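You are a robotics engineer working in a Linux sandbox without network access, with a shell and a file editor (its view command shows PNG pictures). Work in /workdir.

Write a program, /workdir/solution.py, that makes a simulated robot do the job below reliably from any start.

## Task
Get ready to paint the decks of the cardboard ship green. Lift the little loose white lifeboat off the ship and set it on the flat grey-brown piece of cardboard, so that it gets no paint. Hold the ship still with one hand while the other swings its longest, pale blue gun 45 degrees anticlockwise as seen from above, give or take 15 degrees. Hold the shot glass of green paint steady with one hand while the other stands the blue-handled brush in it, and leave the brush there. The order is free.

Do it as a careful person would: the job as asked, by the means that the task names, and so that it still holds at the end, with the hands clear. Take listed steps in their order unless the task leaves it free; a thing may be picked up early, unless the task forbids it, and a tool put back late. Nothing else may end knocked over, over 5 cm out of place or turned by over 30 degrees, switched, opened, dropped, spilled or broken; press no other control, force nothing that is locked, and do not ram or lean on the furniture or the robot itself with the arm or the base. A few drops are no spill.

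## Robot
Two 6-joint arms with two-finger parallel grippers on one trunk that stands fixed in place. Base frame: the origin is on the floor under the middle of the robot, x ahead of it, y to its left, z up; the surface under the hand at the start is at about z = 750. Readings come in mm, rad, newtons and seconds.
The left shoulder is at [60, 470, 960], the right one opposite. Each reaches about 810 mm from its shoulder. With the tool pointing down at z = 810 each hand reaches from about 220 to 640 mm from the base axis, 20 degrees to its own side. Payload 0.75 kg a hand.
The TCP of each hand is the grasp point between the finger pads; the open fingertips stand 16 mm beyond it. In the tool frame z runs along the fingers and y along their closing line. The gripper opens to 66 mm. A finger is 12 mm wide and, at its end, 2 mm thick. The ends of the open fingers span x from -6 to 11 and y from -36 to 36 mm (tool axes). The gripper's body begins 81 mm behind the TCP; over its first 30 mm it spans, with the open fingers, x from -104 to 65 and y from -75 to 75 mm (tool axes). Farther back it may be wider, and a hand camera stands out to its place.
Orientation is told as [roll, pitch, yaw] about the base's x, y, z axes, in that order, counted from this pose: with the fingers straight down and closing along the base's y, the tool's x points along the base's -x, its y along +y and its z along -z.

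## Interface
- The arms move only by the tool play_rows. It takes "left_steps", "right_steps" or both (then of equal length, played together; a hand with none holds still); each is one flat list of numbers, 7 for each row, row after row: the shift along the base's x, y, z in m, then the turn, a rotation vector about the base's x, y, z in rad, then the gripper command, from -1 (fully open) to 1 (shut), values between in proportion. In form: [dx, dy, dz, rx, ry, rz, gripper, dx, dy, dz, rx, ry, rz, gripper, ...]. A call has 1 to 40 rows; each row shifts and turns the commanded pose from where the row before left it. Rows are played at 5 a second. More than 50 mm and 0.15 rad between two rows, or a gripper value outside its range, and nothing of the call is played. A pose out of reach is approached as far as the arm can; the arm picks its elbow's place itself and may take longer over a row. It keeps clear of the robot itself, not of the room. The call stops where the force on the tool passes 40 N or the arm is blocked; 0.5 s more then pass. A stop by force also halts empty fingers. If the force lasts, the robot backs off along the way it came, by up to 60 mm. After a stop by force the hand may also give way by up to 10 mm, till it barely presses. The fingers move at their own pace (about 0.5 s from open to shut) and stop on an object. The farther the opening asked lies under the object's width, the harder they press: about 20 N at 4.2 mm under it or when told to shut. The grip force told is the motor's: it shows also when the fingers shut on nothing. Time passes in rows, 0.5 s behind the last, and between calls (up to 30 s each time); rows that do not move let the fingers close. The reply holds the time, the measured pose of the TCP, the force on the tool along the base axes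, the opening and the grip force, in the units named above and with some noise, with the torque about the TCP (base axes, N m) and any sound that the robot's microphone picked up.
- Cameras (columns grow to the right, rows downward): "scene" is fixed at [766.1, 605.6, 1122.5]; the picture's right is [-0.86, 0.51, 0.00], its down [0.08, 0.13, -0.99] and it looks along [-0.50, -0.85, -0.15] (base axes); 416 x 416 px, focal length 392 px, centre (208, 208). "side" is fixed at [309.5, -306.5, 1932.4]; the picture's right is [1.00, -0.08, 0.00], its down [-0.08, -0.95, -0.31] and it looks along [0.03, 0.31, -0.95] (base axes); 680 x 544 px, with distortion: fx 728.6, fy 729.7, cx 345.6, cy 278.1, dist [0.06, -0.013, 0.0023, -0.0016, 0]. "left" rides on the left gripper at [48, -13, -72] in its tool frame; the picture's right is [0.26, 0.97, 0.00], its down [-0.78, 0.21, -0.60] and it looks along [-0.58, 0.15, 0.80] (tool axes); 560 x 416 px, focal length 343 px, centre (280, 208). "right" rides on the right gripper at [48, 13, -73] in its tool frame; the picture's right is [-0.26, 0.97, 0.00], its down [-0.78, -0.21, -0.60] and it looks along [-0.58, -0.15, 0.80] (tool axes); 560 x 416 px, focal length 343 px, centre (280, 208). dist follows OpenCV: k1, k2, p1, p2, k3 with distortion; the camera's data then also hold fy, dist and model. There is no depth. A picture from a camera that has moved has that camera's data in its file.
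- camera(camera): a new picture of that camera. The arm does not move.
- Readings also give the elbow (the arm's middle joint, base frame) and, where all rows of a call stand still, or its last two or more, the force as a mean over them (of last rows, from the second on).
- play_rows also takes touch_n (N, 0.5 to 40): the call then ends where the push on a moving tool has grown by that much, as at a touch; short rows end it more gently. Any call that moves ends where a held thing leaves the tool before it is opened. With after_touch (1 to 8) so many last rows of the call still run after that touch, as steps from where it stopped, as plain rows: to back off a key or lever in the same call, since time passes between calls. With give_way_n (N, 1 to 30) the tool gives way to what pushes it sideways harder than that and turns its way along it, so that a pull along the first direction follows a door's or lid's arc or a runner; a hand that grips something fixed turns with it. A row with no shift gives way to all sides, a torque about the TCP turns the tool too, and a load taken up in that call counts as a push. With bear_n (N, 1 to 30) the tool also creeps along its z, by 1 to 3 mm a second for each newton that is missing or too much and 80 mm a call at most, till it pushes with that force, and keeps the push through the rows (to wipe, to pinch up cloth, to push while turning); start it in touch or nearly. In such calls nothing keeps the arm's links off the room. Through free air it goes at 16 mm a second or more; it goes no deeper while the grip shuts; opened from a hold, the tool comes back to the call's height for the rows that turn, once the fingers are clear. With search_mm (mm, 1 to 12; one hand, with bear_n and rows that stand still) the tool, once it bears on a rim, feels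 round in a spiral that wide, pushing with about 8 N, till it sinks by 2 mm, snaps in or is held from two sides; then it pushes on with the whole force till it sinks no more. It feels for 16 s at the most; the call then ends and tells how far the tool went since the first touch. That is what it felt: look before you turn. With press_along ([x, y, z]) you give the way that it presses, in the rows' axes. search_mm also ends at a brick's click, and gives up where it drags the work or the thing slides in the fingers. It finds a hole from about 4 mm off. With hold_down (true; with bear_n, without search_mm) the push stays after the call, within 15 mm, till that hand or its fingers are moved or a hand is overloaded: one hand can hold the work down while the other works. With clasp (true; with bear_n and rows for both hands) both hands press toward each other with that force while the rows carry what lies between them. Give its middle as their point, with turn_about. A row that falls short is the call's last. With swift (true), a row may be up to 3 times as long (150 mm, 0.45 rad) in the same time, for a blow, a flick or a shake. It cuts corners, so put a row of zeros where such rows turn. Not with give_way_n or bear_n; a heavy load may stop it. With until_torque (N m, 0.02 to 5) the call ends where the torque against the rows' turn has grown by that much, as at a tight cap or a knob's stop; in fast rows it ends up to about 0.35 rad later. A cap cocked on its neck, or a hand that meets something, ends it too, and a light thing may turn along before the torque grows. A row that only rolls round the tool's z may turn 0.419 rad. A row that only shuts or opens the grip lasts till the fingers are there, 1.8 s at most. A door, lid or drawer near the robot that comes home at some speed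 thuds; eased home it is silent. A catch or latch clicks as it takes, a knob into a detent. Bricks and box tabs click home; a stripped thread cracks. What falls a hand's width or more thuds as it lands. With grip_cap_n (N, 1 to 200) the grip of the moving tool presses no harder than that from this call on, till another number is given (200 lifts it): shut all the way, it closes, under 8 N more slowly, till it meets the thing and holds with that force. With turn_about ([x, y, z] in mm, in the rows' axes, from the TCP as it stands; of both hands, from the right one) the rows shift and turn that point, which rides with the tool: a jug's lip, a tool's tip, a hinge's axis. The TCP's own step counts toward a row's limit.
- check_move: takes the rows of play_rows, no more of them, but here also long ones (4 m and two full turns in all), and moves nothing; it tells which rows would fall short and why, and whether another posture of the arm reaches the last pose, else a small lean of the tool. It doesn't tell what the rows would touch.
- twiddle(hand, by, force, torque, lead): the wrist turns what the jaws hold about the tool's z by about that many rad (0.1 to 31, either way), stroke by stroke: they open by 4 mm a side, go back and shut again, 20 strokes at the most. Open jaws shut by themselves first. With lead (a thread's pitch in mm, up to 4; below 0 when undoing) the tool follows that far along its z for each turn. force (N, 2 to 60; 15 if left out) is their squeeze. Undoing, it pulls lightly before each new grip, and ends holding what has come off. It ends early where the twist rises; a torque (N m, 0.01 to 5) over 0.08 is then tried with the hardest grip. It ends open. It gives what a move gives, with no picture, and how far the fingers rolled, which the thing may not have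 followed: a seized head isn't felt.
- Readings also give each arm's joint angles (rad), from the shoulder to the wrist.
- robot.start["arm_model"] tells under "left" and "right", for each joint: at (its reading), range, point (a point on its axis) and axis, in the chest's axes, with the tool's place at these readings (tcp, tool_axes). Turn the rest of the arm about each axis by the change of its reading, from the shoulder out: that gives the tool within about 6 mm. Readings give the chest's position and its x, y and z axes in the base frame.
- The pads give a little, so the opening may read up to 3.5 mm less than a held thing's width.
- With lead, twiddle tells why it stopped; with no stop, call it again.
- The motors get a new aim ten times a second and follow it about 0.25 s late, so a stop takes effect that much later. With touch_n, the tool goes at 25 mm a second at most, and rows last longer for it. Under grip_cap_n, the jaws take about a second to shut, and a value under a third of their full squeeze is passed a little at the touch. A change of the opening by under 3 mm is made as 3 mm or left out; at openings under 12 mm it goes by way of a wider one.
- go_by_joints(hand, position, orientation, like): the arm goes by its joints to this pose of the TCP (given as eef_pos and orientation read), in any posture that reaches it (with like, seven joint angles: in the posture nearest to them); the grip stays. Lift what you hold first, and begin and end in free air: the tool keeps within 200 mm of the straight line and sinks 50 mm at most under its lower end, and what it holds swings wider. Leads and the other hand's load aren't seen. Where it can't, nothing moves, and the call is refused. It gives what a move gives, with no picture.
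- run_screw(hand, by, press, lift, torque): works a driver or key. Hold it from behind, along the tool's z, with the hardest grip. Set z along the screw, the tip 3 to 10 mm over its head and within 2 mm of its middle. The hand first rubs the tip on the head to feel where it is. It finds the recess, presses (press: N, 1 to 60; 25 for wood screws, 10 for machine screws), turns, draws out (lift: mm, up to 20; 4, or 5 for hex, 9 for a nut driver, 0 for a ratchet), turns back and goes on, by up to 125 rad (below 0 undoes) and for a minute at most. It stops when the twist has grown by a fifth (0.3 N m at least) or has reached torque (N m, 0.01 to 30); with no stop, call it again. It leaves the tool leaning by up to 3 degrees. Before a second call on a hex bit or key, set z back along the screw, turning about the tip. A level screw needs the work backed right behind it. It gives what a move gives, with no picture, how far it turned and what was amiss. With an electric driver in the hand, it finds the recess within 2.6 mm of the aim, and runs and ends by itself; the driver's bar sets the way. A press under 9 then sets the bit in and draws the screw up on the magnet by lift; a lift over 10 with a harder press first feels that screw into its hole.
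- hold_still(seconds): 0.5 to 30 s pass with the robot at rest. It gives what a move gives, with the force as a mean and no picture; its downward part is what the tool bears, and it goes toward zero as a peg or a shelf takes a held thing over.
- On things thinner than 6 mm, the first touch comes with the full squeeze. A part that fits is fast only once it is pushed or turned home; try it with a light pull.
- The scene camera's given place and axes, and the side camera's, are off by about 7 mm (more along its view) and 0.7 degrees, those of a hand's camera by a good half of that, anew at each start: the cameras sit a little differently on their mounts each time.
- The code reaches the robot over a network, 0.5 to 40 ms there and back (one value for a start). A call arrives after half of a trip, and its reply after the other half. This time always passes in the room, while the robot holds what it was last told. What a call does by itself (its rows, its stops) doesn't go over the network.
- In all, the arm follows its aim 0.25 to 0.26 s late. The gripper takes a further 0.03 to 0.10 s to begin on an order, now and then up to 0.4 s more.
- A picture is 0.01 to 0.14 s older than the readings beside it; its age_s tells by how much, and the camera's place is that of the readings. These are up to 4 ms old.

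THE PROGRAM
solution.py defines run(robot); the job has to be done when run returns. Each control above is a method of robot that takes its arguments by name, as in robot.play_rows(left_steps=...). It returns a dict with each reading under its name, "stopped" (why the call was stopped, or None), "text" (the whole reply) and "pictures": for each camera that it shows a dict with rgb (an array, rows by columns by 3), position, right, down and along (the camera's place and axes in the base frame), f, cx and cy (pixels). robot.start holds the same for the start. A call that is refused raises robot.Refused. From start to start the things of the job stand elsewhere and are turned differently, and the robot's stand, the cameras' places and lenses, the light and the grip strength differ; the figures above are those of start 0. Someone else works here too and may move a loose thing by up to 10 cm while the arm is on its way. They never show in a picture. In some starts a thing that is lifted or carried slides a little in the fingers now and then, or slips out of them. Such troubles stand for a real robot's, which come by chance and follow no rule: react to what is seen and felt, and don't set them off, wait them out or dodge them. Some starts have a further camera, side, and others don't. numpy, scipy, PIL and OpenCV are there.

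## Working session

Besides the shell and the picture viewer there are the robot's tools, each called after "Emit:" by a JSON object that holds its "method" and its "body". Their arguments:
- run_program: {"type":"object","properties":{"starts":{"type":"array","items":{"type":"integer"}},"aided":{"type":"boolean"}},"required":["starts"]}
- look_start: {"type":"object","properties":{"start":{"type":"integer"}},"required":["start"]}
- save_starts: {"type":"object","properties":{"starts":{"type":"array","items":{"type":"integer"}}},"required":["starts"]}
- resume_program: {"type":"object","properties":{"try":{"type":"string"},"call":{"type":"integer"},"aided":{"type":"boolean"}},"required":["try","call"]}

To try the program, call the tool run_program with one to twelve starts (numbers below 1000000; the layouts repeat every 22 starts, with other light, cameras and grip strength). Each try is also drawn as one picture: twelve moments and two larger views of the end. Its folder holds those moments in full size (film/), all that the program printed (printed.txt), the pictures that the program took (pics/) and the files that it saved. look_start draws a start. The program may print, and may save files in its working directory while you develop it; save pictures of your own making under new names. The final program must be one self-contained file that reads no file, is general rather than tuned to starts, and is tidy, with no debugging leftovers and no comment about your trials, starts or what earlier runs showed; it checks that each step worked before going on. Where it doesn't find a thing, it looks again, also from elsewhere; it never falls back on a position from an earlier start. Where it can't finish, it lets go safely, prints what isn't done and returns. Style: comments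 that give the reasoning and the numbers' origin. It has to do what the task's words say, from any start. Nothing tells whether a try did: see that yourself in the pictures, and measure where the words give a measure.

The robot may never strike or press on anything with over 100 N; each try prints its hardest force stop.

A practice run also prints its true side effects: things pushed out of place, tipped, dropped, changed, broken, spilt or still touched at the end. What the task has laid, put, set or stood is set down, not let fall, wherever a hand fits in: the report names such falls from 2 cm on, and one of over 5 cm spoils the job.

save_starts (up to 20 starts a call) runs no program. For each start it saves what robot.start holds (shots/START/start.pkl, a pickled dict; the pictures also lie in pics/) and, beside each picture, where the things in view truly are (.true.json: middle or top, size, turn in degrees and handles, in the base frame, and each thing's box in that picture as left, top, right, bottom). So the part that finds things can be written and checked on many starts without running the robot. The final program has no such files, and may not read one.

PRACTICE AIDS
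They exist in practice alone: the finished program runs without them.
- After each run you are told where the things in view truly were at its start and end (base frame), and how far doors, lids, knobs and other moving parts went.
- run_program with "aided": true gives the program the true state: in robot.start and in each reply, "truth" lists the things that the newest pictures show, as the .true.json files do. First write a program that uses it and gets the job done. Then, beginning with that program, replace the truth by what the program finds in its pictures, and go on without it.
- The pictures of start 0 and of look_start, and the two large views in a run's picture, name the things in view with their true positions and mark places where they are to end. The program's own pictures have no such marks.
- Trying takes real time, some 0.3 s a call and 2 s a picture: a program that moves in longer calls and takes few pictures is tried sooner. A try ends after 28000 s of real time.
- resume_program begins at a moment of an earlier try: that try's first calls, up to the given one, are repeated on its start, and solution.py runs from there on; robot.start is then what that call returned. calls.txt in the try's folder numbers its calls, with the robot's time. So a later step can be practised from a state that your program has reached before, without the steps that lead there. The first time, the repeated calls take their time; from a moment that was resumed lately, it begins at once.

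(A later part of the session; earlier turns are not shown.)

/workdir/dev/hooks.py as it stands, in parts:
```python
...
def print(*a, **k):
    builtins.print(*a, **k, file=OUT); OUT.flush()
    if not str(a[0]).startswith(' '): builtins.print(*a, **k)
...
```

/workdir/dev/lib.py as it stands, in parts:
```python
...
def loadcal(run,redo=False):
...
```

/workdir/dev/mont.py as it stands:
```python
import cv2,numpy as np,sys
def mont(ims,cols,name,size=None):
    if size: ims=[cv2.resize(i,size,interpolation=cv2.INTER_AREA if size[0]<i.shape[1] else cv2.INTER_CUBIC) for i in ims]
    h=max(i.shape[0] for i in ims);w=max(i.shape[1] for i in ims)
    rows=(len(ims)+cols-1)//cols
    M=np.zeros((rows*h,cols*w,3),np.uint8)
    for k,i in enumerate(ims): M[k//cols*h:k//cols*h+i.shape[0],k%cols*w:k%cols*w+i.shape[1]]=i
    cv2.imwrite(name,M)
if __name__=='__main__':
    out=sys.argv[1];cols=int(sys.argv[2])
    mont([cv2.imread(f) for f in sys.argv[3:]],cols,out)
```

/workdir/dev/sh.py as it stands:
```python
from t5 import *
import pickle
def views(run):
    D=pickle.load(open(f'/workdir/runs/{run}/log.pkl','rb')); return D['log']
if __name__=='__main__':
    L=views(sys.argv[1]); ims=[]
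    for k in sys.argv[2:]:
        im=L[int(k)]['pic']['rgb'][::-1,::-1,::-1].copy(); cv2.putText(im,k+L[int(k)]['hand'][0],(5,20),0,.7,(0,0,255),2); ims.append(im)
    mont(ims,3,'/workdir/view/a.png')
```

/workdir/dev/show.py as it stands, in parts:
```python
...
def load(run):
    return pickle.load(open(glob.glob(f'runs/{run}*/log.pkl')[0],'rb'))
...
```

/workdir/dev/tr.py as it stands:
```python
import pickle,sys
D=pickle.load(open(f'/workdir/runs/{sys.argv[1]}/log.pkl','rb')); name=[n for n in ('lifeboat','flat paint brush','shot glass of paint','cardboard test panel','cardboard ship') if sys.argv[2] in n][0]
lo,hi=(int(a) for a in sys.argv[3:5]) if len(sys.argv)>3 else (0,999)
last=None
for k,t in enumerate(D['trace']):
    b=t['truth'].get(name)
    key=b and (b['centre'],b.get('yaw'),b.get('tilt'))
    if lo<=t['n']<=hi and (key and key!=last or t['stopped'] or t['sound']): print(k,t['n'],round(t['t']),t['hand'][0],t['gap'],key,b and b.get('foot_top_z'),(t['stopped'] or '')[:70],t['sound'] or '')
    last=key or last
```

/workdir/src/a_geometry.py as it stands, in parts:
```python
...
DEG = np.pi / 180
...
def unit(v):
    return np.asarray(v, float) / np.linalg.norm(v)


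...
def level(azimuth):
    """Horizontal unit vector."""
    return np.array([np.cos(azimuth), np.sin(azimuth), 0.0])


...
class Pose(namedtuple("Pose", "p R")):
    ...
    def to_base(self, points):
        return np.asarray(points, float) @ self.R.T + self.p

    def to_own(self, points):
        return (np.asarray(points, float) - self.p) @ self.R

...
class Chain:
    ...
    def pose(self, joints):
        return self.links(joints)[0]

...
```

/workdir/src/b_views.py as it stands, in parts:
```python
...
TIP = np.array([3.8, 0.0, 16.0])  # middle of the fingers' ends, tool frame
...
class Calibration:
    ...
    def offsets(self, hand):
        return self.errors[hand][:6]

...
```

```bash
cd /workdir; cat src/b_views.py
```

```text
# --------------------------------------------------------------------------------------
# Pictures of the hand cameras, and self-calibration.
#
# The fingertips and cameras lie degrees away from where the motors say, far too much for a
# boat 10 mm high. Nearly all of it is a constant offset of each joint and of each camera on
# its mount. The fingers in the picture give the mount. The table's grain and scratches give
# the joints' offsets: a spot must lie at the same place from whichever posture it is seen.
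# --------------------------------------------------------------------------------------

TABLE = 750.0  # told height of the table; the calibration refines it
FULL_GAP = 66.0
TIP = np.array([3.8, 0.0, 16.0])  # middle of the fingers' ends, tool frame
# A finger's outline as its camera sees it (tool frame, y counted from the inner face): the
# edge on the far side, the end, the ridge on the near side. Measured in calibrated pictures.
FINGER_OUTLINE = np.array([[-11.3, 2.5, -14], [-1.4, 0, 16], [9.0, 0, 16], [15.1, 13.2, -14]])
# Ranges of View.tints. Over twelve lightings and 24 cameras, bare cardboard lay at
# (-0.08, -0.33), white cardboard at (-0.22, -0.46), both within 0.06, green paint at
# (under -0.65, -0.2 to 0), and the brush's handle under -1 in green/blue.
SHADES = {
    "wood": [(-0.16, 0.2), (-0.17, 0.3), (-1.7, 9)],
    "pale": [(-0.42, 0.08), (-0.68, -0.2), (-1.0, 9)],
    "white": [(-0.42, -0.14), (-0.68, -0.37), (-0.7, 9)],
    "green": [(-9, -0.45), (-0.4, 0.5), (-9, 9)],
    "blue": [(-9, 9), (-9, -0.9), (-9, 9)],
}


def finger_outlines(gap):
    return [(FINGER_OUTLINE + [0, gap / 2, 0]) * [1, side, 1] for side in (-1, 1)]


def blur(image, sigma):
    return cv2.GaussianBlur(image, (0, 0), sigma)


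def sample(image, pixels):
    """The image, interpolated at an array of (column, row) pairs."""
    if image.ndim == 3:
        return np.stack([sample(image[..., k], pixels) for k in range(image.shape[2])], -1)
    return map_coordinates(image, [pixels[..., 1], pixels[..., 0]], order=1, mode="nearest")


class Patch:
    """A level grid of square cells; columns run along x and rows along y."""

    def __init__(self, low, high, cell=1.0):
        self.low, self.cell = np.array(low[:2], float), cell
        self.size = tuple(int(n) for n in np.ceil((np.array(high[:2]) - self.low) / cell))

    def places(self, cells, z):
        cells = np.asarray(cells, float)
        return np.concatenate([self.low + cells * self.cell, np.full(cells.shape[:-1] + (1,), z)], -1)


class View:
    """A picture of a hand's camera with the joint readings that go with it."""

    def __init__(self, hand, picture, joints, gap):
        self.hand, self.joints, self.gap = hand, joints, gap
        self.rgb = picture["rgb"]
        # Pixel centres have whole numbers here, hence the half pixel.
        self.focal, self.centre = picture["f"], np.array([picture["cx"], picture["cy"]]) - 0.5
        self.told = Pose(np.array(picture["position"]), Rotation.from_matrix(
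            np.c_[picture["right"], picture["down"], picture["along"]]).as_matrix())
        self.slack = np.zeros(6)  # what the arm's model leaves unexplained: a shift and a turn
        self.camera = self.told
        self.free = np.ones(self.rgb.shape[:2], np.uint8)  # 0 where the fingers hide the room
        # In logarithms, light and shade only add the same to all three colours, and a
        # camera's colour cast only adds a constant to each.
        self.log = np.log(self.rgb.astype(np.float32) + 6)
        self.wood = np.zeros(3, np.float32)  # the table's colour in this camera

    def pixels(self, points, camera=None):
        own = (camera or self.camera).to_own(points)
        return own[..., :2] / np.maximum(own[..., 2:], 1e-3) * self.focal + self.centre

    def seen_by(self, frame):
        """The same view, with its camera's pose counted in another frame."""
        view = copy.copy(self)
        view.camera = frame.relate(self.camera)
        return view

    def sees(self, points):
        """Which points lie in the picture and are not behind a finger."""
        u = np.round(self.pixels(points))
        inside = ((u >= 2) & (u < np.array(self.free.shape[::-1]) - 2)).all(-1)
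        u = np.where(inside[..., None], u, 0).astype(int)
        return inside & (self.free[u[..., 1], u[..., 0]] > 0)

    def mask_fingers(self, mount):
        for outline in finger_outlines(self.gap):
            u = self.pixels(outline, mount)
            corners = [u[1] + 900 * unit(u[0] - u[1]), u[1], u[2], u[2] + 900 * unit(u[3] - u[2])]
            cv2.fillPoly(self.free, [np.round(corners).astype(np.int32)], 0)
        self.free = cv2.erode(self.free, np.ones((9, 9), np.uint8))

    def from_above(self, image, patch, z):
        """The image redrawn on a patch at height z; 0 where the picture does not reach."""
        to_base = np.array([[patch.cell, 0, patch.low[0]], [0, patch.cell, patch.low[1]], [0, 0, z]])
        to_base[:, 2] -= self.camera.p
        lens = np.array([[self.focal, 0, self.centre[0]], [0, self.focal, self.centre[1]], [0, 0, 1]])
        to_pixels = lens @ self.camera.R.T @ to_base
        redrawn = cv2.warpPerspective(image, to_pixels, patch.size,
                                      flags=cv2.INTER_LINEAR | cv2.WARP_INVERSE_MAP)
        rows, columns = np.ogrid[:patch.size[1], :patch.size[0]]
        redrawn[to_pixels[2, 0] * columns + to_pixels[2, 1] * rows + to_pixels[2, 2] <= 0] = 0
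        return redrawn

    def seen_from_above(self, patch, z, coarsest=2.6):
        """The patch's cells that the picture shows with pixels of at most that many mm."""
        rows, columns = np.ogrid[:patch.size[1], :patch.size[0]]
        x, y = patch.low[0] + columns * patch.cell, patch.low[1] + rows * patch.cell
        eye = self.camera.p
        far2 = (x - eye[0]) ** 2 + (y - eye[1]) ** 2 + (z - eye[2]) ** 2
        sharp = far2 < coarsest * self.focal * (eye[2] - z)
        return (self.from_above(self.free.astype(np.float32), patch, z) > 0.99) & sharp

    def tints(self, sigma):
        """Log red/green, green/blue and brightness, each counted from the table's. The first
        two depend neither on the light's strength nor on the camera's colour cast."""
        red, green, blue = cv2.split(blur(self.log, sigma) - self.wood)
        return red - green, green - blue, green

    def shade(self, name):
        """From 0 to 1, how well each pixel fits one of the SHADES."""
        fit = 1.0
        for tint, (low, high) in zip(self.tints(0.8), SHADES[name]):
            fit = np.minimum(fit, np.minimum(tint - low, high - tint) / 0.08 + 0.5)
        return np.maximum(fit, 0)

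    def edge_field(self, sigma):
        """Cosine and sine of twice the edges' angle, and 1; all three times a strength that is
        full for any edge well over the grain (0.02 a pixel), and smoothed over sigma pixels."""
        smooth = blur(self.log, 0.8)
        dx, dy = (cv2.Sobel(smooth, -1, k, 1 - k, scale=1 / 8) for k in (1, 0))
        xx, yy, xy = (dx * dx).mean(2), (dy * dy).mean(2), (dx * dy).mean(2)
        field = np.dstack([yy - xx, -2 * xy, xx + yy]) * (self.free / (xx + yy + 0.02 ** 2))[..., None]
        return blur(field.astype(np.float32), sigma)


WORK_AREA = Patch((160, -520), (800, 330))


class Grain:
    """The table's fine texture in one view, seen from above and evened out in contrast."""
    HALF = 20  # half the side of a matched square: it holds a few scratches or specks

    def __init__(self, view, z):
        self.view, self.z, self.camera = view, z, view.camera
        bare = cv2.morphologyEx((view.shade("wood") > 0.5).astype(np.uint8), cv2.MORPH_CLOSE, np.ones((7, 7)))
        bare = cv2.erode(bare, np.ones((9, 9)))
        mask = view.seen_from_above(WORK_AREA, z)
        mask = (mask & (view.from_above(bare.astype(np.float32), WORK_AREA, z) > 0.99)).astype(np.float32)
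        grey = view.from_above(blur(view.log.mean(2), 0.5), WORK_AREA, z)

        def mean(image, sigma):
            return blur(image * mask, sigma) / (blur(mask, sigma) + 1e-4)

        fine = (mean(grey, 0.9) - mean(grey, 3.5)) * mask
        fine -= 0.8 * cv2.blur(fine, (1, 31)) * mask  # long streaks of grain match anywhere along y
        self.image = np.clip(fine / (np.sqrt(mean(fine ** 2, 12)) + 1e-3), -4, 4)
        self.cover = cv2.blur(mask, (2 * self.HALF, 2 * self.HALF))

    def overlap(self, other):
        return np.count_nonzero((self.cover[::10, ::10] > 0.8) & (other.cover[::10, ::10] > 0.8))

    def rays(self, cells):
        return self.camera.to_own(WORK_AREA.places(cells, self.z))

    def match(self, other, reach):
        """Rays of both cameras to the same spots, sought within reach; None if too few agree."""
        h, edge, pairs = self.HALF, self.HALF + reach, []
        for y in range(edge, self.image.shape[0] - edge, 22):
            for x in range(edge, self.image.shape[1] - edge, 22):
                if self.cover[y, x] < 0.8 or other.cover[y, x] < 0.6:
                    continue
                fit = cv2.matchTemplate(other.image[y - edge:y + edge + 1, x - edge:x + edge + 1] + 1e-3,
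                                        self.image[y - h:y + h + 1, x - h:x + h + 1], cv2.TM_CCORR_NORMED)
                _, best, _, (i, j) = cv2.minMaxLoc(fit)
                if 0.25 < best < 1 and 0 < i < 2 * reach and 0 < j < 2 * reach:
                    pairs.append([x, y, x + i - reach + peak_shift(fit[j, i - 1:i + 2]),
                                  y + j - reach + peak_shift(fit[j - 1:j + 2, i])])
        if len(pairs) < 9:
            return None
        pairs = np.array(pairs)
        _, agree = cv2.findHomography(pairs[:, :2], pairs[:, 2:], cv2.RANSAC, 0.5 + reach / 30)
        if agree is None or agree.sum() < max(9, 0.25 * len(pairs)):
            return None
        pairs = pairs[agree.ravel() > 0]
        return self.rays(pairs[:, :2]), other.rays(pairs[:, 2:])


def peak_shift(three):
    """Where the parabola through three values peaks, counted from the middle one."""
    return (three[0] - three[2]) / (2 * (three[0] + three[2] - 2 * three[1]) - 1e-9)


def nudged(pose, twist, about=None):
    """The pose shifted by twist[:3] and turned by twist[3:] about a point (its origin if none)."""
    about = pose.p if about is None else about
    spin = turn(twist[3:])
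    return Pose(about + spin @ (pose.p - about) + twist[:3], spin @ pose.R)


def mount_from_fingers(views, chain):
    """The camera's pose in the tool frame, from the open fingers' outline against the table."""
    view = views[0]
    tool = chain.pose(view.joints)
    told = Pose(tool.to_own(view.told.p), tool.R.T @ view.told.R)
    # The fingers stay put while the room moves behind them, so they alone stay dark.
    red = blur(np.percentile([v.log[..., 0] for v in views], 75, axis=0).astype(np.float32), 0.6)
    red = np.exp(red)
    edges = [(outline[k], outline[k + 1], outline.mean(0))
             for outline in finger_outlines(FULL_GAP) for k in range(3)]
    spread = np.array([5.0] * 3 + [0.4 * DEG] * 3)  # as told for the hand cameras
    twist = np.zeros(6)
    for reach in (45, 25, 10, 4):
        mount, found = nudged(told, twist), []
        steps = np.arange(-reach, reach + 0.1, 0.25)
        for a, b, middle in edges:
            u = view.pixels(np.linspace(a, b, 14)[2:-2], mount)
            normal = unit(u[-1] - u[0])[::-1] * [-1, 1]
            normal *= np.sign(normal @ (u[0] - view.pixels(middle, mount)))
            profile = sample(red, u[:, None] + steps[:, None] * normal)
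            rise = profile[:, 6:] - profile[:, :-6]
            found.append(u + steps[3:-3][rise.argmax(1)][:, None] * normal)

        def misfit(x):
            gaps = []
            for (a, b, _), points in zip(edges, found):
                u = view.pixels([a, b], nudged(told, x))
                gaps.append((points - u[0]) @ (unit(u[1] - u[0])[::-1] * [-1, 1]))
            return np.r_[np.concatenate(gaps) / (reach / 4), x / spread]

        fit = least_squares(misfit, twist, loss="cauchy", x_scale=spread)
        twist = fit.x
    if np.median(np.abs(fit.fun[:-6])) > 1:
        raise Trouble(f"the {view.hand} camera does not show its fingers clearly")
    return nudged(told, twist)


class Calibration:
    """Joint offsets, camera mounts and the table's height, fitted to all views so far."""
    # Expected sizes: the joints' offsets (mostly in the wrist), then a shift of the mount and
    # its turn about the fingertips (the fingers have fixed all but that turn).
    ARM_SPREAD = np.r_[np.array([1.5, 1, 1, 4, 3, 3]) * DEG, [0.3] * 3, [0.3 * DEG] * 3]
    # The joints are read to 0.001 rad, which leaves each view this much play of its own.
    VIEW_SPREAD = np.r_[[0.4] * 3, [0.06 * DEG] * 3]
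    TABLE_SPREAD = 2.0
    MATCH_SPREAD = 0.4

    def __init__(self, chains):
        self.chains = chains
        self.errors = {hand: np.zeros(12) for hand in chains}
        self.mounts, self.wood = {}, {}
        self.table = TABLE
        self.views, self.grains, self.links = [], {}, {}

    def offsets(self, hand):
        return self.errors[hand][:6]

    def mount(self, hand):
        return nudged(self.mounts[hand], self.errors[hand][6:], TIP)

    def place(self, view):
        """Sets the view's camera; returns how it moves (shift, turn) with the arm's 12 errors."""
        tool, points, axes = self.chains[view.hand].links(view.joints + self.offsets(view.hand))
        mount = self.mount(view.hand)
        view.camera = nudged(Pose(tool.to_base(mount.p), tool.R @ mount.R), view.slack)
        pivots = np.r_[points, [tool.to_base(TIP)] * 3]
        axes = np.r_[axes, tool.R.T]
        turns = np.c_[np.cross(axes, view.camera.p - pivots), axes]
        return np.r_[turns[:6], np.c_[tool.R.T, np.zeros((3, 3))], turns[6:]].T

    def tool_in(self, view):
        """Where the tool truly was when the view was taken."""
        mount = self.mount(view.hand)
        axes = view.camera.R @ mount.R.T
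        return pose_with(mount.p, view.camera.p, axes)

    def start(self, views):
        """Calibrates from scratch; the search narrows as the offsets become known."""
        self.views = list(views)
        for hand, chain in self.chains.items():
            own = [view for view in views if view.hand == hand]
            self.mounts[hand] = mount_from_fingers(own, chain)
            for view in own:
                view.mask_fingers(self.mount(hand))
                self.place(view)
            # The things cover little of the work area, so its median colour is the table's.
            self.wood[hand] = np.median(np.concatenate(
                [view.from_above(view.log, WORK_AREA, TABLE)[view.seen_from_above(WORK_AREA, TABLE, 1.5)]
                 for view in own]), 0)
            for view in own:
                view.wood = self.wood[hand]
        for reach in (45, 25, 8, 3):
            self.grains = {view: Grain(view, self.table) for view in views}
            self.links = {}
            for a, b in itertools.combinations(views, 2):
                self.link(a, b, reach)
            self.adjust(reach / 8)

    def add(self, view):
        """Places a later view by the arm's model and refines both by the table in it."""
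        view.wood = self.wood[view.hand]
        view.mask_fingers(self.mount(view.hand))
        self.place(view)
        grain = Grain(view, self.table)
        best = sorted(self.grains, key=lambda other: -grain.overlap(self.grains[other]))[:6]
        self.grains[view] = grain
        if sum(self.link(view, other, 7) for other in best):
            self.views.append(view)
            self.adjust(self.MATCH_SPREAD)
        else:
            del self.grains[view]

    def link(self, a, b, reach):
        rays = self.grains[a].match(self.grains[b], reach)
        if rays is not None:
            self.links[a, b] = rays
        return rays is not None

    def landing(self, view, rays):
        """Where rays meet the table, and how that moves with the camera and the table's height."""
        arms = rays @ view.camera.R.T
        arms *= (self.table - view.camera.p[2]) / arms[:, 2:]
        slope = arms[:, :2] / arms[:, 2:]
        by_shift = np.concatenate([np.tile(np.eye(2), (len(rays), 1, 1)), -slope[..., None]], 2)
        by_turn = np.cross(arms[:, None], by_shift)
        return view.camera.p[:2] + arms[:, :2], np.concatenate([by_shift, by_turn], 2), slope

    def adjust(self, tolerance):
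        """Gauss-Newton on all links; matches that miss by more than the tolerance count less."""
        hands, count = list(self.chains), len(self.views)
        first = {view: 6 * k for k, view in enumerate(self.views)}
        spread = np.r_[np.tile(self.VIEW_SPREAD, count), self.TABLE_SPREAD,
                       np.tile(self.ARM_SPREAD, len(hands))]
        size = 6 * count + 1
        for round_ in range(8 if tolerance > self.MATCH_SPREAD else 3):
            chain_rule = np.eye(size, len(spread))
            for view, k in first.items():
                column = size + 12 * hands.index(view.hand)
                chain_rule[k:k + 6, column:column + 12] = self.place(view)
            normal, gradient = np.zeros((size, size)), np.zeros(size)
            soft = max(self.MATCH_SPREAD, tolerance * 4 * 0.5 ** round_)
            for (a, b), (rays_a, rays_b) in self.links.items():
                spot_a, move_a, slope_a = self.landing(a, rays_a)
                spot_b, move_b, slope_b = self.landing(b, rays_b)
                miss = spot_a - spot_b
                weight = (soft ** 2 + (miss ** 2).sum(1))[:, None] ** -0.5
                move = np.concatenate([move_a, -move_b, (slope_a - slope_b)[..., None]], 2)
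                move = (move * weight[..., None]).reshape(-1, 13)
                index = np.r_[first[a]:first[a] + 6, first[b]:first[b] + 6, size - 1]
                normal[np.ix_(index, index)] += move.T @ move
                gradient[index] += move.T @ (miss * weight).ravel()
            x = np.concatenate([v.slack for v in self.views] + [[self.table - TABLE]]
                               + [self.errors[hand] for hand in hands])
            normal = chain_rule.T @ normal @ chain_rule + np.diag(spread ** -2)
            x -= np.linalg.solve(normal, chain_rule.T @ gradient + x / spread ** 2)
            self.table = TABLE + x[size - 1]
            for k, hand in enumerate(hands):
                self.errors[hand] = x[size + 12 * k:size + 12 * k + 12]
            for view, k in first.items():
                view.slack = x[k:k + 6]
        for view in self.views:
            self.place(view)
        self.doubt = np.linalg.inv(normal)[size:, size:]

    def uncertainty(self, hand, joints):
        """Standard deviation (mm) of the fingertips' place in that posture."""
        tool, points, axes = self.chains[hand].links(joints)
        move = np.cross(axes, tool.to_base(TIP) - points).T
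        k = 12 * list(self.chains).index(hand)
        return np.sqrt(np.trace(move @ self.doubt[k:k + 6, k:k + 6] @ move.T))
```

```bash
cd /workdir/dev; python - <<'E'
import pickle,numpy as np
np.set_printoptions(precision=2,suppress=True,linewidth=200)
D=pickle.load(open('/workdir/runs/015_start3/log.pkl','rb'))
for k,t in enumerate(D['trace']):
    if 78<=k<=106 or 118<=k<=136: print(k,t['n'],round(t['t']),t['hand'][0],t['gap'],np.degrees(t['reading']),np.degrees(t['sag']),t['truth'].get('cardboard ship',{}).get('centre'),t['truth'].get('cardboard ship',{}).get('tilt'))
E
python sh.py 015_start3 17 18 21; cp ../view/a.png ../view/b.png;  python sh.py 015_start13 12 13 14 15 18 23; python tr.py 015_start13 lifeboat; python tr.py 015_start12 glass; ls ../runs/015_start3/film
```

```text
78 15 148 r 66.0 [ 61.79  11.72 109.38   3.11  55.95 -18.42] [ 0.56  0.09 -0.25 -1.48 -0.47  1.45] [584.0, -66.0, 843.0] 0
79 16 151 r 66.0 [ 42.44  17.01  95.53   6.49  58.56 -20.96] [ 0.56  0.09 -0.25 -1.48 -0.47  1.45] [584.0, -66.0, 843.0] 0
80 16 153 r 66.0 [ 26.02  20.34  83.93   9.5   59.91 -23.98] [ 0.46 -0.43 -0.54 -1.37 -0.81  1.11] [584.0, -66.0, 843.0] 0
81 16 154 r 66.0 [ 26.    20.35  83.86   9.52  59.92 -24.  ] [ 0.57 -0.31 -1.04 -1.34 -0.6   1.39] [584.0, -66.0, 843.0] 0
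82 17 156 r 66.0 [ 20.87  34.46  76.64  45.17  61.42 -67.69] [ 0.57 -0.31 -1.04 -1.34 -0.6   1.39] [584.0, -66.0, 843.0] 0
83 17 158 r 66.0 [  16.16   45.67   70.78   75.39   61.81 -105.88] [ 0.34 -0.86 -0.69 -0.78 -1.1   0.39] [584.0, -66.0, 843.0] 0
84 17 160 r 66.0 [  18.99   50.12   65.64   77.45   59.77 -105.51] [ 0.22 -0.99 -0.37  0.61 -1.14 -0.72] [584.0, -66.0, 843.0] 0
85 17 161 r 66.0 [  19.     50.14   65.55   77.41   59.77 -105.48] [ 0.38 -1.42  0.02  0.32 -1.61 -0.35] [584.0, -66.0, 843.0] 0
86 18 164 r 45.0 [  19.08   50.15   65.48   77.65   59.36 -105.48] [ 0.38 -1.42  0.02  0.32 -1.61 -0.35] [584.0, -66.0, 843.0] 0
87 18 165 r 45.0 [  19.87   50.67   65.16   77.63   58.76 -105.35] [ 0.38 -1.42  0.02  0.32 -1.61 -0.35] [584.0, -66.0, 843.0] 0
88 18 166 r 45.0 [  20.75   52.02   63.53   77.56   58.18 -104.74] [ 0.38 -1.39 -0.05  0.13 -1.53 -0.19] [584.0, -66.0, 843.0] 0
89 18 167 r 45.0 [  21.3    53.     62.     77.39   57.81 -103.96] [ 0.38 -1.31 -0.27 -0.04 -1.51  0.09] [584.0, -66.0, 843.0] 0
90 18 169 r 45.0 [  21.65   53.45   61.58   77.38   57.45 -103.9 ] [ 0.37 -1.33 -0.24 -0.15 -1.51  0.18] [584.0, -66.0, 843.0] 0
91 18 172 r 22.6 [  21.73   53.53   61.24   77.08   57.33 -103.31] [ 0.36 -1.24 -0.48 -0.28 -1.43  0.48] [584.0, -66.0, 843.0] 0
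92 18 174 l 66.0 [  7.76   3.82  86.82  13.11  82.5  -32.63] [ 1.42  0.14  1.15 -1.09 -0.98  0.92] [584.0, -66.0, 843.0] 0
93 18 176 l 66.0 [ 17.4   24.52  69.22  23.35  70.56 -58.38] [ 1.12 -0.99  0.62 -1.22 -1.55  0.49] [584.0, -65.0, 843.0] 0
94 18 178 l 66.0 [ 26.31  45.38  52.43  33.29  57.9  -85.1 ] [ 0.53 -1.48  0.85 -1.06 -2.35 -0.2 ] [584.0, -65.0, 843.0] 0
95 18 180 l 66.0 [ 27.64  51.    47.47  33.92  56.25 -84.24] [ 0.4  -1.52  1.03 -0.31 -2.65 -0.19] [584.0, -65.0, 843.0] 0
96 18 181 l 66.0 [ 27.63  51.11  47.23  33.92  56.42 -84.28] [ 0.41 -1.73  1.42 -0.54 -2.6   0.05] [584.0, -65.0, 843.0] 0
97 19 184 l 26.0 [ 27.69  51.14  47.21  33.78  56.46 -84.19] [ 0.41 -1.73  1.42 -0.54 -2.6   0.05] [584.0, -65.0, 843.0] 0
98 19 186 l 26.0 [ 28.92  53.41  45.3   32.78  55.72 -85.01] [ 0.41 -1.73  1.42 -0.54 -2.6   0.05] [584.0, -65.0, 843.0] 0
99 19 187 l 26.0 [ 29.32  55.54  42.71  32.91  56.08 -85.03] [ 0.37 -1.65  1.22 -0.29 -2.48 -0.33] [584.0, -65.0, 843.0] 0
100 19 188 l 26.0 [ 29.49  57.12  40.81  32.75  56.31 -84.56] [ 0.34 -1.69  1.34 -0.28 -2.63 -0.33] [584.0, -65.0, 843.0] 0
101 19 189 l 26.0 [ 29.58  57.96  39.53  32.54  56.52 -84.18] [ 0.36 -1.97  1.8  -0.27 -2.9  -0.42] [584.0, -65.0, 843.0] 0
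102 19 190 l 26.0 [ 29.78  58.09  40.09  32.46  56.13 -84.17] [ 0.44 -2.24  2.45 -0.19 -3.28 -0.59] [584.0, -65.0, 843.0] 0
103 19 191 l 13.0 [ 29.78  57.72  41.    32.53  55.68 -84.49] [ 0.37 -2.6   2.71 -0.06 -3.38 -0.77] [585.0, -65.0, 843.0] 0
104 19 192 r 42.5 [  21.79   53.66   60.97   77.07   57.31 -103.22] [ 0.36 -1.24 -0.48 -0.28 -1.43  0.48] [585.0, -65.0, 843.0] 0
105 19 194 r 42.5 [  18.88   49.07   66.04   77.2    59.88 -105.1 ] [ 0.36 -1.24 -0.48 -0.28 -1.43  0.48] [585.0, -65.0, 843.0] 0
106 19 196 r 42.5 [  15.71   44.62   72.25   76.78   61.92 -107.39] [ 0.3  -1.31  0.65 -0.23 -1.77 -0.24] [585.0, -65.0, 843.0] 0
118 20 217 r 65.5 [  19.14   50.01   65.57   76.87   59.36 -105.05] [ 0.31 -0.58 -0.36  0.19 -1.45 -0.24] [585.0, -65.0, 843.0] 0
119 21 220 r 44.5 [  19.18   50.13   65.43   76.9    59.18 -105.19] [ 0.31 -0.58 -0.36  0.19 -1.45 -0.24] [585.0, -65.0, 843.0] 0
120 21 222 r 44.5 [  20.14   52.71   61.33   76.39   60.51 -103.46] [ 0.31 -0.58 -0.36  0.19 -1.45 -0.24] [585.0, -65.0, 843.0] 0
121 21 223 r 44.5 [  21.13   54.04   59.29   75.78   59.65 -102.67] [ 0.38 -0.59 -0.49 -0.27 -1.5  -0.06] [585.0, -65.0, 843.0] 0
122 21 224 r 44.5 [  21.58   54.95   58.25   75.65   59.41 -102.34] [ 0.37 -0.54 -0.53 -0.36 -1.39  0.14] [585.0, -65.0, 843.0] 0
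123 21 225 r 44.5 [  21.91   55.77   56.74   75.07   59.24 -100.79] [ 0.41 -0.51 -0.69 -0.42 -1.39  0.49] [585.0, -65.0, 843.0] 0
124 21 229 r 22.4 [  22.02   55.87   56.48   75.44   59.19 -101.15] [ 0.47 -0.64 -0.4  -0.13 -1.43  0.02] [587.0, -65.0, 843.0] 0
125 21 230 l 66.0 [ 26.81  45.24  52.09  33.56  57.91 -87.05] [-0.09 -1.27  1.47  0.1  -0.49 -0.73] [587.0, -65.0, 843.0] 0
126 21 232 l 66.0 [ 28.02  50.64  48.69  34.11  55.52 -87.37] [-0.11 -0.77  1.48  0.38 -0.77 -0.87] [587.0, -65.0, 843.0] 0
127 21 233 l 66.0 [ 28.05  50.62  48.73  34.15  55.43 -87.45] [ 0.13 -0.17  0.02 -0.26  0.1   0.43] [587.0, -65.0, 843.0] 0
128 22 235 l 26.0 [ 28.11  50.95  48.01  33.77  56.01 -86.88] [ 0.13 -0.17  0.02 -0.26  0.1   0.43] [587.0, -65.0, 843.0] 0
129 22 237 l 26.0 [ 28.12  53.59  44.9   33.57  56.87 -90.68] [ 0.13 -0.17  0.02 -0.26  0.1   0.43] [587.0, -65.0, 843.0] 0
130 22 238 l 26.0 [ 28.43  55.41  43.13  33.18  56.19 -90.84] [ 0.08 -0.23  0.17 -0.27 -0.25 -0.15] [587.0, -65.0, 843.0] 0
131 22 240 l 26.0 [ 28.66  56.4   42.08  33.3   56.17 -90.99] [ 0.11 -0.2   0.09 -0.14 -0.18 -0.25] [587.0, -65.0, 843.0] 0
132 22 241 l 26.0 [ 28.97  57.22  41.28  33.25  55.96 -90.86] [ 0.15 -0.02 -0.21 -0.2  -0.07 -0.01] [587.0, -65.0, 843.0] 0
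133 22 242 l 13.0 [ 28.95  57.96  39.7   32.88  57.1  -90.15] [ 0.09  0.17 -0.64 -0.3   0.22  0.32] [587.0, -65.0, 843.0] 0
134 22 244 l 13.0 [ 30.59  51.95  51.99  32.92  50.69 -50.73] [ 0.09  0.17 -0.64 -0.3   0.22  0.32] [587.0, -65.0, 843.0] 0
135 22 246 l 13.0 [ 32.69  48.58  57.27  31.98  48.21 -14.57] [-0.11 -0.68  0.59  0.92 -0.14 -0.76] [587.0, -65.0, 843.0] 0
136 22 248 l 26.0 [ 32.71  48.53  57.31  32.06  48.19 -14.51] [-0.37 -0.97  1.66  2.93 -0.95 -2.56] [587.0, -65.0, 843.0] 0
0 0 0 r 66.0 ([520.0, -168.0, 806.0], -90.0, 1) [800.0, 811.0]  
51 13 102 r 66.0 ([516.0, -138.0, 805.0], -91.0, 2) [799.0, 811.0]  
82 20 152 r 15.1 ([517.0, -138.0, 805.0], -89.0, 1) [799.0, 811.0]  
83 20 153 r 15.1 ([519.0, -140.0, 819.0], -89.0, 2) [814.0, 825.0]  
84 20 156 r 15.1 ([430.0, -134.0, 823.0], -89.0, 3) [816.0, 829.0]  
85 20 157 r 15.1 ([427.0, -136.0, 778.0], -89.0, 3) [771.0, 784.0]  
86 20 159 r 14.6 ([357.0, -71.0, 774.0], -76.0, 16) [766.0, 782.0]  
87 20 161 r 14.6 ([300.0, -11.0, 777.0], -65.0, 16) [769.0, 785.0]  
88 20 163 r 14.6 ([242.0, 44.0, 776.0], -54.0, 16) [767.0, 784.0]  
89 20 164 r 14.6 ([242.0, 45.0, 776.0], -54.0, 16) [767.0, 784.0]  
90 21 165 r 14.6 ([243.0, 45.0, 769.0], -54.0, 16) [760.0, 777.0]  
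91 21 166 r 14.6 ([244.0, 46.0, 765.0], -54.0, 16) [756.0, 773.0]  
92 21 168 r 14.6 ([243.0, 45.0, 759.0], -54.0, 16) [751.0, 768.0]  
93 21 168 r 14.6 ([243.0, 45.0, 759.0], -53.0, 17) [751.0, 766.0]  
94 21 169 r 14.5 ([243.0, 45.0, 758.0], -53.0, 17) [751.0, 766.0]  
95 21 171 r 27.5 ([242.0, 44.0, 757.0], -53.0, 0) [752.0, 762.0]  
96 21 173 r 27.5 ([242.0, 43.0, 757.0], -53.0, 0) [752.0, 762.0]  
0 0 0 r 65.9 ([447.0, 119.0, 775.0], -80.0, 0) [750.0, 800.0]  
146 25 271 l 38.9 ([450.0, 119.0, 776.0], -79.0, 0) [750.0, 801.0]  
148 25 275 r 6.3 ([451.0, 119.0, 777.0], -79.0, 0) [751.0, 802.0]  
150 25 280 r 6.3 ([451.0, 119.0, 778.0], -79.0, 0) [752.0, 803.0]  
152 25 284 r 6.3 ([451.0, 119.0, 778.0], -79.0, 1) [753.0, 804.0]  
153 25 285 r 6.3 ([451.0, 119.0, 779.0], -79.0, 1) [753.0, 804.0]  
156 27 289 r 6.3 ([452.0, 119.0, 779.0], -79.0, 1) [754.0, 805.0]  
157 27 290 r 6.3 ([452.0, 118.0, 780.0], -79.0, 1) [754.0, 805.0]  
161 29 296 r 6.3 ([452.0, 118.0, 781.0], -79.0, 1) [755.0, 806.0]  
165 29 303 r 6.3 ([453.0, 119.0, 781.0], -79.0, 1) [756.0, 807.0]  
167 29 306 r 6.3 ([454.0, 120.0, 781.0], -79.0, 1) [755.0, 806.0]  
169 29 309 r 6.3 ([454.0, 120.0, 779.0], -79.0, 2) [753.0, 806.0]  
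170 29 310 r 6.3 ([453.0, 120.0, 779.0], -79.0, 2) [753.0, 805.0]  
172 30 313 r 14.4 ([453.0, 120.0, 780.0], -79.0, 2) [754.0, 806.0]  
174 30 316 r 27.4 ([453.0, 119.0, 780.0], -79.0, 2) [754.0, 806.0]  
175 30 318 r 35.5 ([453.0, 119.0, 781.0], -79.0, 2) [755.0, 806.0]  
180 31 326 r 65.9 ([453.0, 119.0, 782.0], -79.0, 2) [756.0, 808.0]  
183 33 330 l 65.9 ([456.0, 118.0, 775.0], -79.0, 0) [750.0, 800.0]  
00_0s.png
01_23s.png
02_43s.png
03_68s.png
04_101s.png
05_121s.png
06_153s.png
07_184s.png
08_229s.png
09_286s.png
10_336s.png
11_402s.png
```

View /workdir/view/b.png

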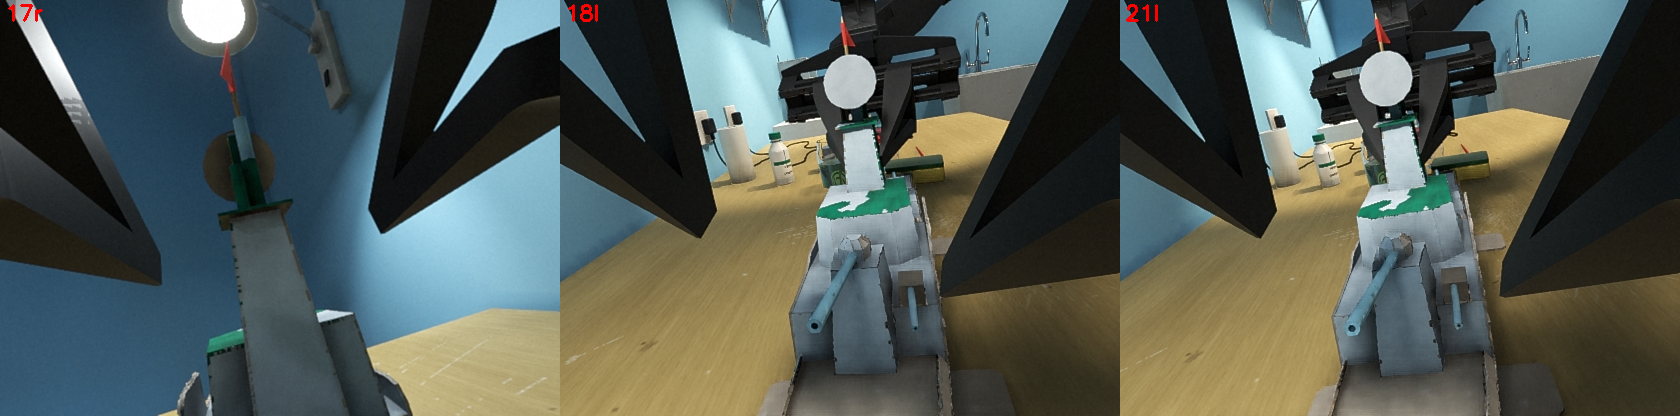

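View /workdir/view/a.png

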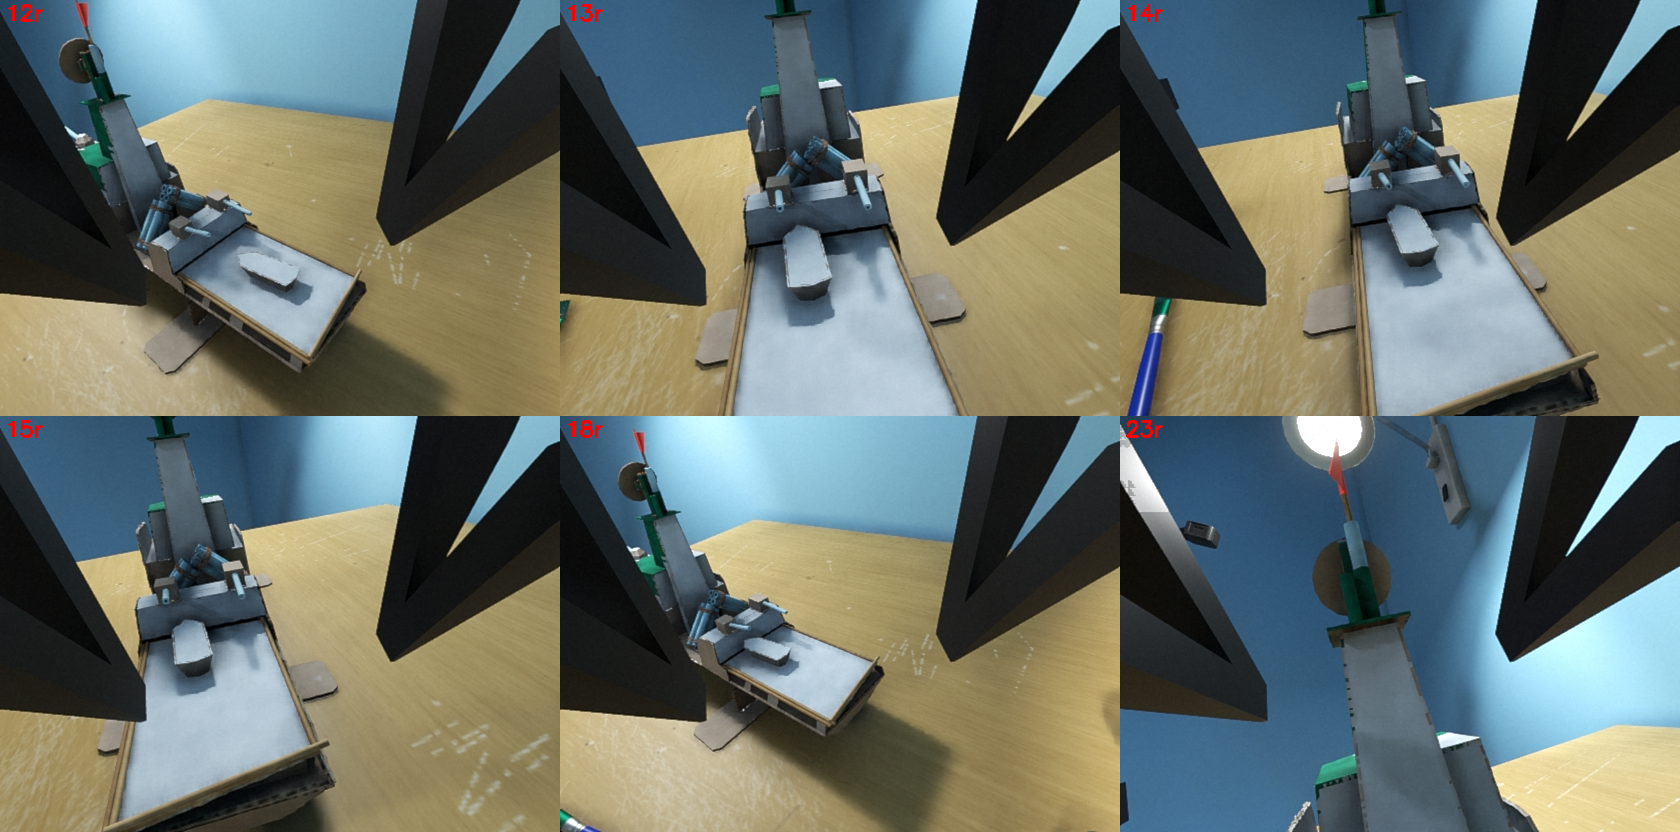

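```bash
cd /workdir/dev; nproc; cat >> lib.py <<'E'
R14=[f'014_start{s}' for s in (0,1,2,4,7,10)]+[f'015_start{s}' for s in (3,5,6,8,9,11,12,13,14,15,16,17)]
E
cat > recal.py <<'E'
from lib import *
loadcal(sys.argv[1],True)
E
time (ls ../runs | grep -E '^01[45]_' | xargs -P 4 -n 1 python recal.py)
cat > t19.py <<'E'
from lib import *
for r in R14:
    cal,V,D=loadcal(r); out=[]; ref=None
    for t in D['trace']:
        if t['hand']=='right' and 3<t['gap']<9 and 'flat paint brush' in t['truth']:
            b=t['truth']['flat paint brush']; P=cal.chains['right'].pose(t['reading']+cal.offsets('right')); c=np.array(b['centre'])
            if ref is None:
                ax=level(b['yaw']*DEG); own=P.R.T@ax; own=unit(own*[1,0,1]); side=np.cross([0,1,0],own)
                g=P.to_base(TIP); off=c+ax*10-g; ref=P.to_own(c-off)
            d=P.to_own(c-off)-ref
            zr=b['foot_top_z']; pred=(P.R@own)[2]
            out.append(f"{d@own:.0f},{d@side:.0f},{d[1]:.0f}|{np.degrees(np.arcsin(min(1,(zr[1]-zr[0]-8*np.sqrt(1-pred**2))/253))-np.arcsin(abs(pred))):.0f}")
    print(r[4:],' '.join(out[1:12]),'...',out[-8],out[-1])
E
python t19.py
```

```text
2
start0 -0,0,0|0 -0,-0,-0|0 0,-0,0|0 -0,-1,0|0 1,-0,-0|1 2,-1,-1|1 3,-1,1|1 2,-1,1|2 2,-1,3|-1 2,-2,2|-1 2,-2,2|-1 ... 2,-2,2|-1 3,-1,2|1
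start1 -0,0,0|0 -0,0,-1|-0 -1,0,-1|0 -1,-0,-1|0 -0,-0,-0|1 -1,-0,-0|1 -1,0,-1|1 0,-1,-1|-1 -0,-1,-1|-0 -0,-1,-1|-0 0,-1,-1|-1 ... 1,-1,-1|-1 -0,-1,-1|1
start2 0,-0,1|0 0,-1,-0|0 -0,0,0|1 0,-0,-0|1 1,-0,-0|1 1,-2,0|-0 1,-2,3|-0 1,-3,5|-1 -0,-4,4|-1 -0,-4,4|-1 -0,-3,4|-1 ... -0,-3,4|-1 1,-2,3|1
start4 -0,-0,-0|0 1,1,-0|0 1,1,-0|0 1,1,-0|0 0,-1,1|0 -1,-3,2|0 -1,-3,2|1 -2,-3,2|-1 -1,-3,2|-1 -1,-2,2|-1 -1,-3,2|-5 ... -2,-2,2|-0 -1,-2,1|0
start7 -0,0,-0|0 0,1,-0|0 0,0,-0|0 -0,1,-1|0 -0,-0,0|1 2,0,-1|0 4,-1,-2|0 4,-0,-3|1 7,-1,-3|1 7,-1,-3|-1 8,-0,-4|-1 ... 7,-1,-4|-1 9,-1,-4|-2
start10 -0,-0,-0|0 -0,-0,-1|-0 -0,-0,-0|0 -0,-1,-1|0 -2,-0,-2|1 1,-1,-3|1 3,-3,-2|1 4,-5,1|1 1,-4,3|-1 1,-3,3|-1 2,-3,3|-1 ... 1,-3,3|-5 2,-3,2|1
start3 -0,0,0|0 -0,-1,-0|0 0,-0,0|0 0,-1,1|1 -0,-1,2|1 0,0,-1|1 3,-1,-2|1 4,-1,1|1 3,-2,3|-1 2,-2,4|-1 3,-3,4|-1 ... 3,-2,5|-1 5,-2,3|0
start5 -0,-0,0|0 -0,-0,-0|-0 0,-0,0|0 0,-1,-0|0 0,-3,0|0 4,-8,-10|1 13,-13,-14|1 20,-18,-11|1 22,-20,-6|-1 22,-20,-6|-1 22,-20,-5|-1 ... 22,-20,-5|-1 20,-20,-6|1
start6 -0,0,0|0 0,0,-0|0 -1,0,0|0 0,-0,1|0 -0,0,1|1 -1,1,1|1 -2,2,0|1 -2,1,0|1 -1,1,0|1 -1,1,0|-1 -2,1,-0|-1 ... -2,2,0|-1 -3,1,-1|1
start8 0,0,0|0 0,1,-0|1 -0,1,-1|0 -0,0,0|1 -0,1,-0|-0 1,3,-0|-0 2,3,-2|-1 2,4,-1|-1 3,4,-1|-5 2,4,-1|-1 2,4,-1|-1 ... 2,3,-1|-1 1,3,-1|-0
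start9 -0,-0,0|0 0,-0,1|-0 -0,0,1|0 -0,-0,1|0 0,0,2|0 -1,0,0|1 -1,0,-2|1 1,-1,-4|1 3,-2,-4|-1 3,-2,-4|-1 3,-2,-3|-1 ... 3,-3,-3|-1 2,-3,-4|1
start11 -0,0,0|0 -0,0,-0|0 -0,0,-0|0 -0,0,-1|0 -0,0,-1|1 0,-0,-0|1 -0,-0,-0|1 -0,0,-0|1 -0,1,1|1 -0,1,1|-5 0,-0,1|-1 ... -0,-0,1|-0 1,-0,0|1
start12 -0,0,0|0 -0,0,0|0 0,0,1|-0 0,1,0|-0 1,1,0|1 1,1,1|1 -1,2,2|1 -1,2,1|1 -1,2,-2|1 1,2,-2|-1 1,2,-3|-1 ... 0,1,-3|-1 -0,1,-3|-1
start13 -0,-0,0|0 0,-0,-0|1 0,1,1|0 0,0,0|0 -1,2,2|1 -2,2,0|1 -2,3,-2|1 -1,2,-1|-1 -1,2,-2|-1 -1,2,-2|-1 -1,1,-1|-1 ... -1,1,-1|-0 -3,1,-2|1
start14 1,0,0|0 0,-0,0|0 -0,1,0|0 1,0,-0|1 1,0,1|1 -0,2,1|1 -1,1,0|1 0,1,-1|1 1,1,-2|2 1,1,-1|1 0,1,0|-5 ... 1,1,0|-0 1,1,1|0
start15 -0,-0,-0|0 0,0,0|2 1,0,-0|1 1,1,0|1 0,1,0|2 1,0,1|2 0,1,0|2 -0,2,-0|0 1,1,1|1 0,1,-0|-1 0,1,-0|-5 ... 1,1,0|-1 1,1,1|-0
start16 -0,0,0|0 -0,1,0|0 -0,-0,-0|0 1,0,-1|1 -1,0,-0|1 -1,1,1|2 -1,2,1|1 -2,1,1|1 -2,1,1|2 -1,1,0|-1 -1,1,0|-1 ... -1,1,0|-0 -2,1,-1|1
start17 0,-0,-0|0 -0,-0,-0|-0 -0,-0,-0|0 -0,1,-0|0 2,1,1|1 3,1,2|1 1,2,3|2 1,2,5|1 0,3,5|-1 -0,2,5|-1 -0,3,5|-1 ... -0,3,5|-1 1,3,4|-4
real	1m41.839s
user	3m13.316s
sys	0m3.428s
```

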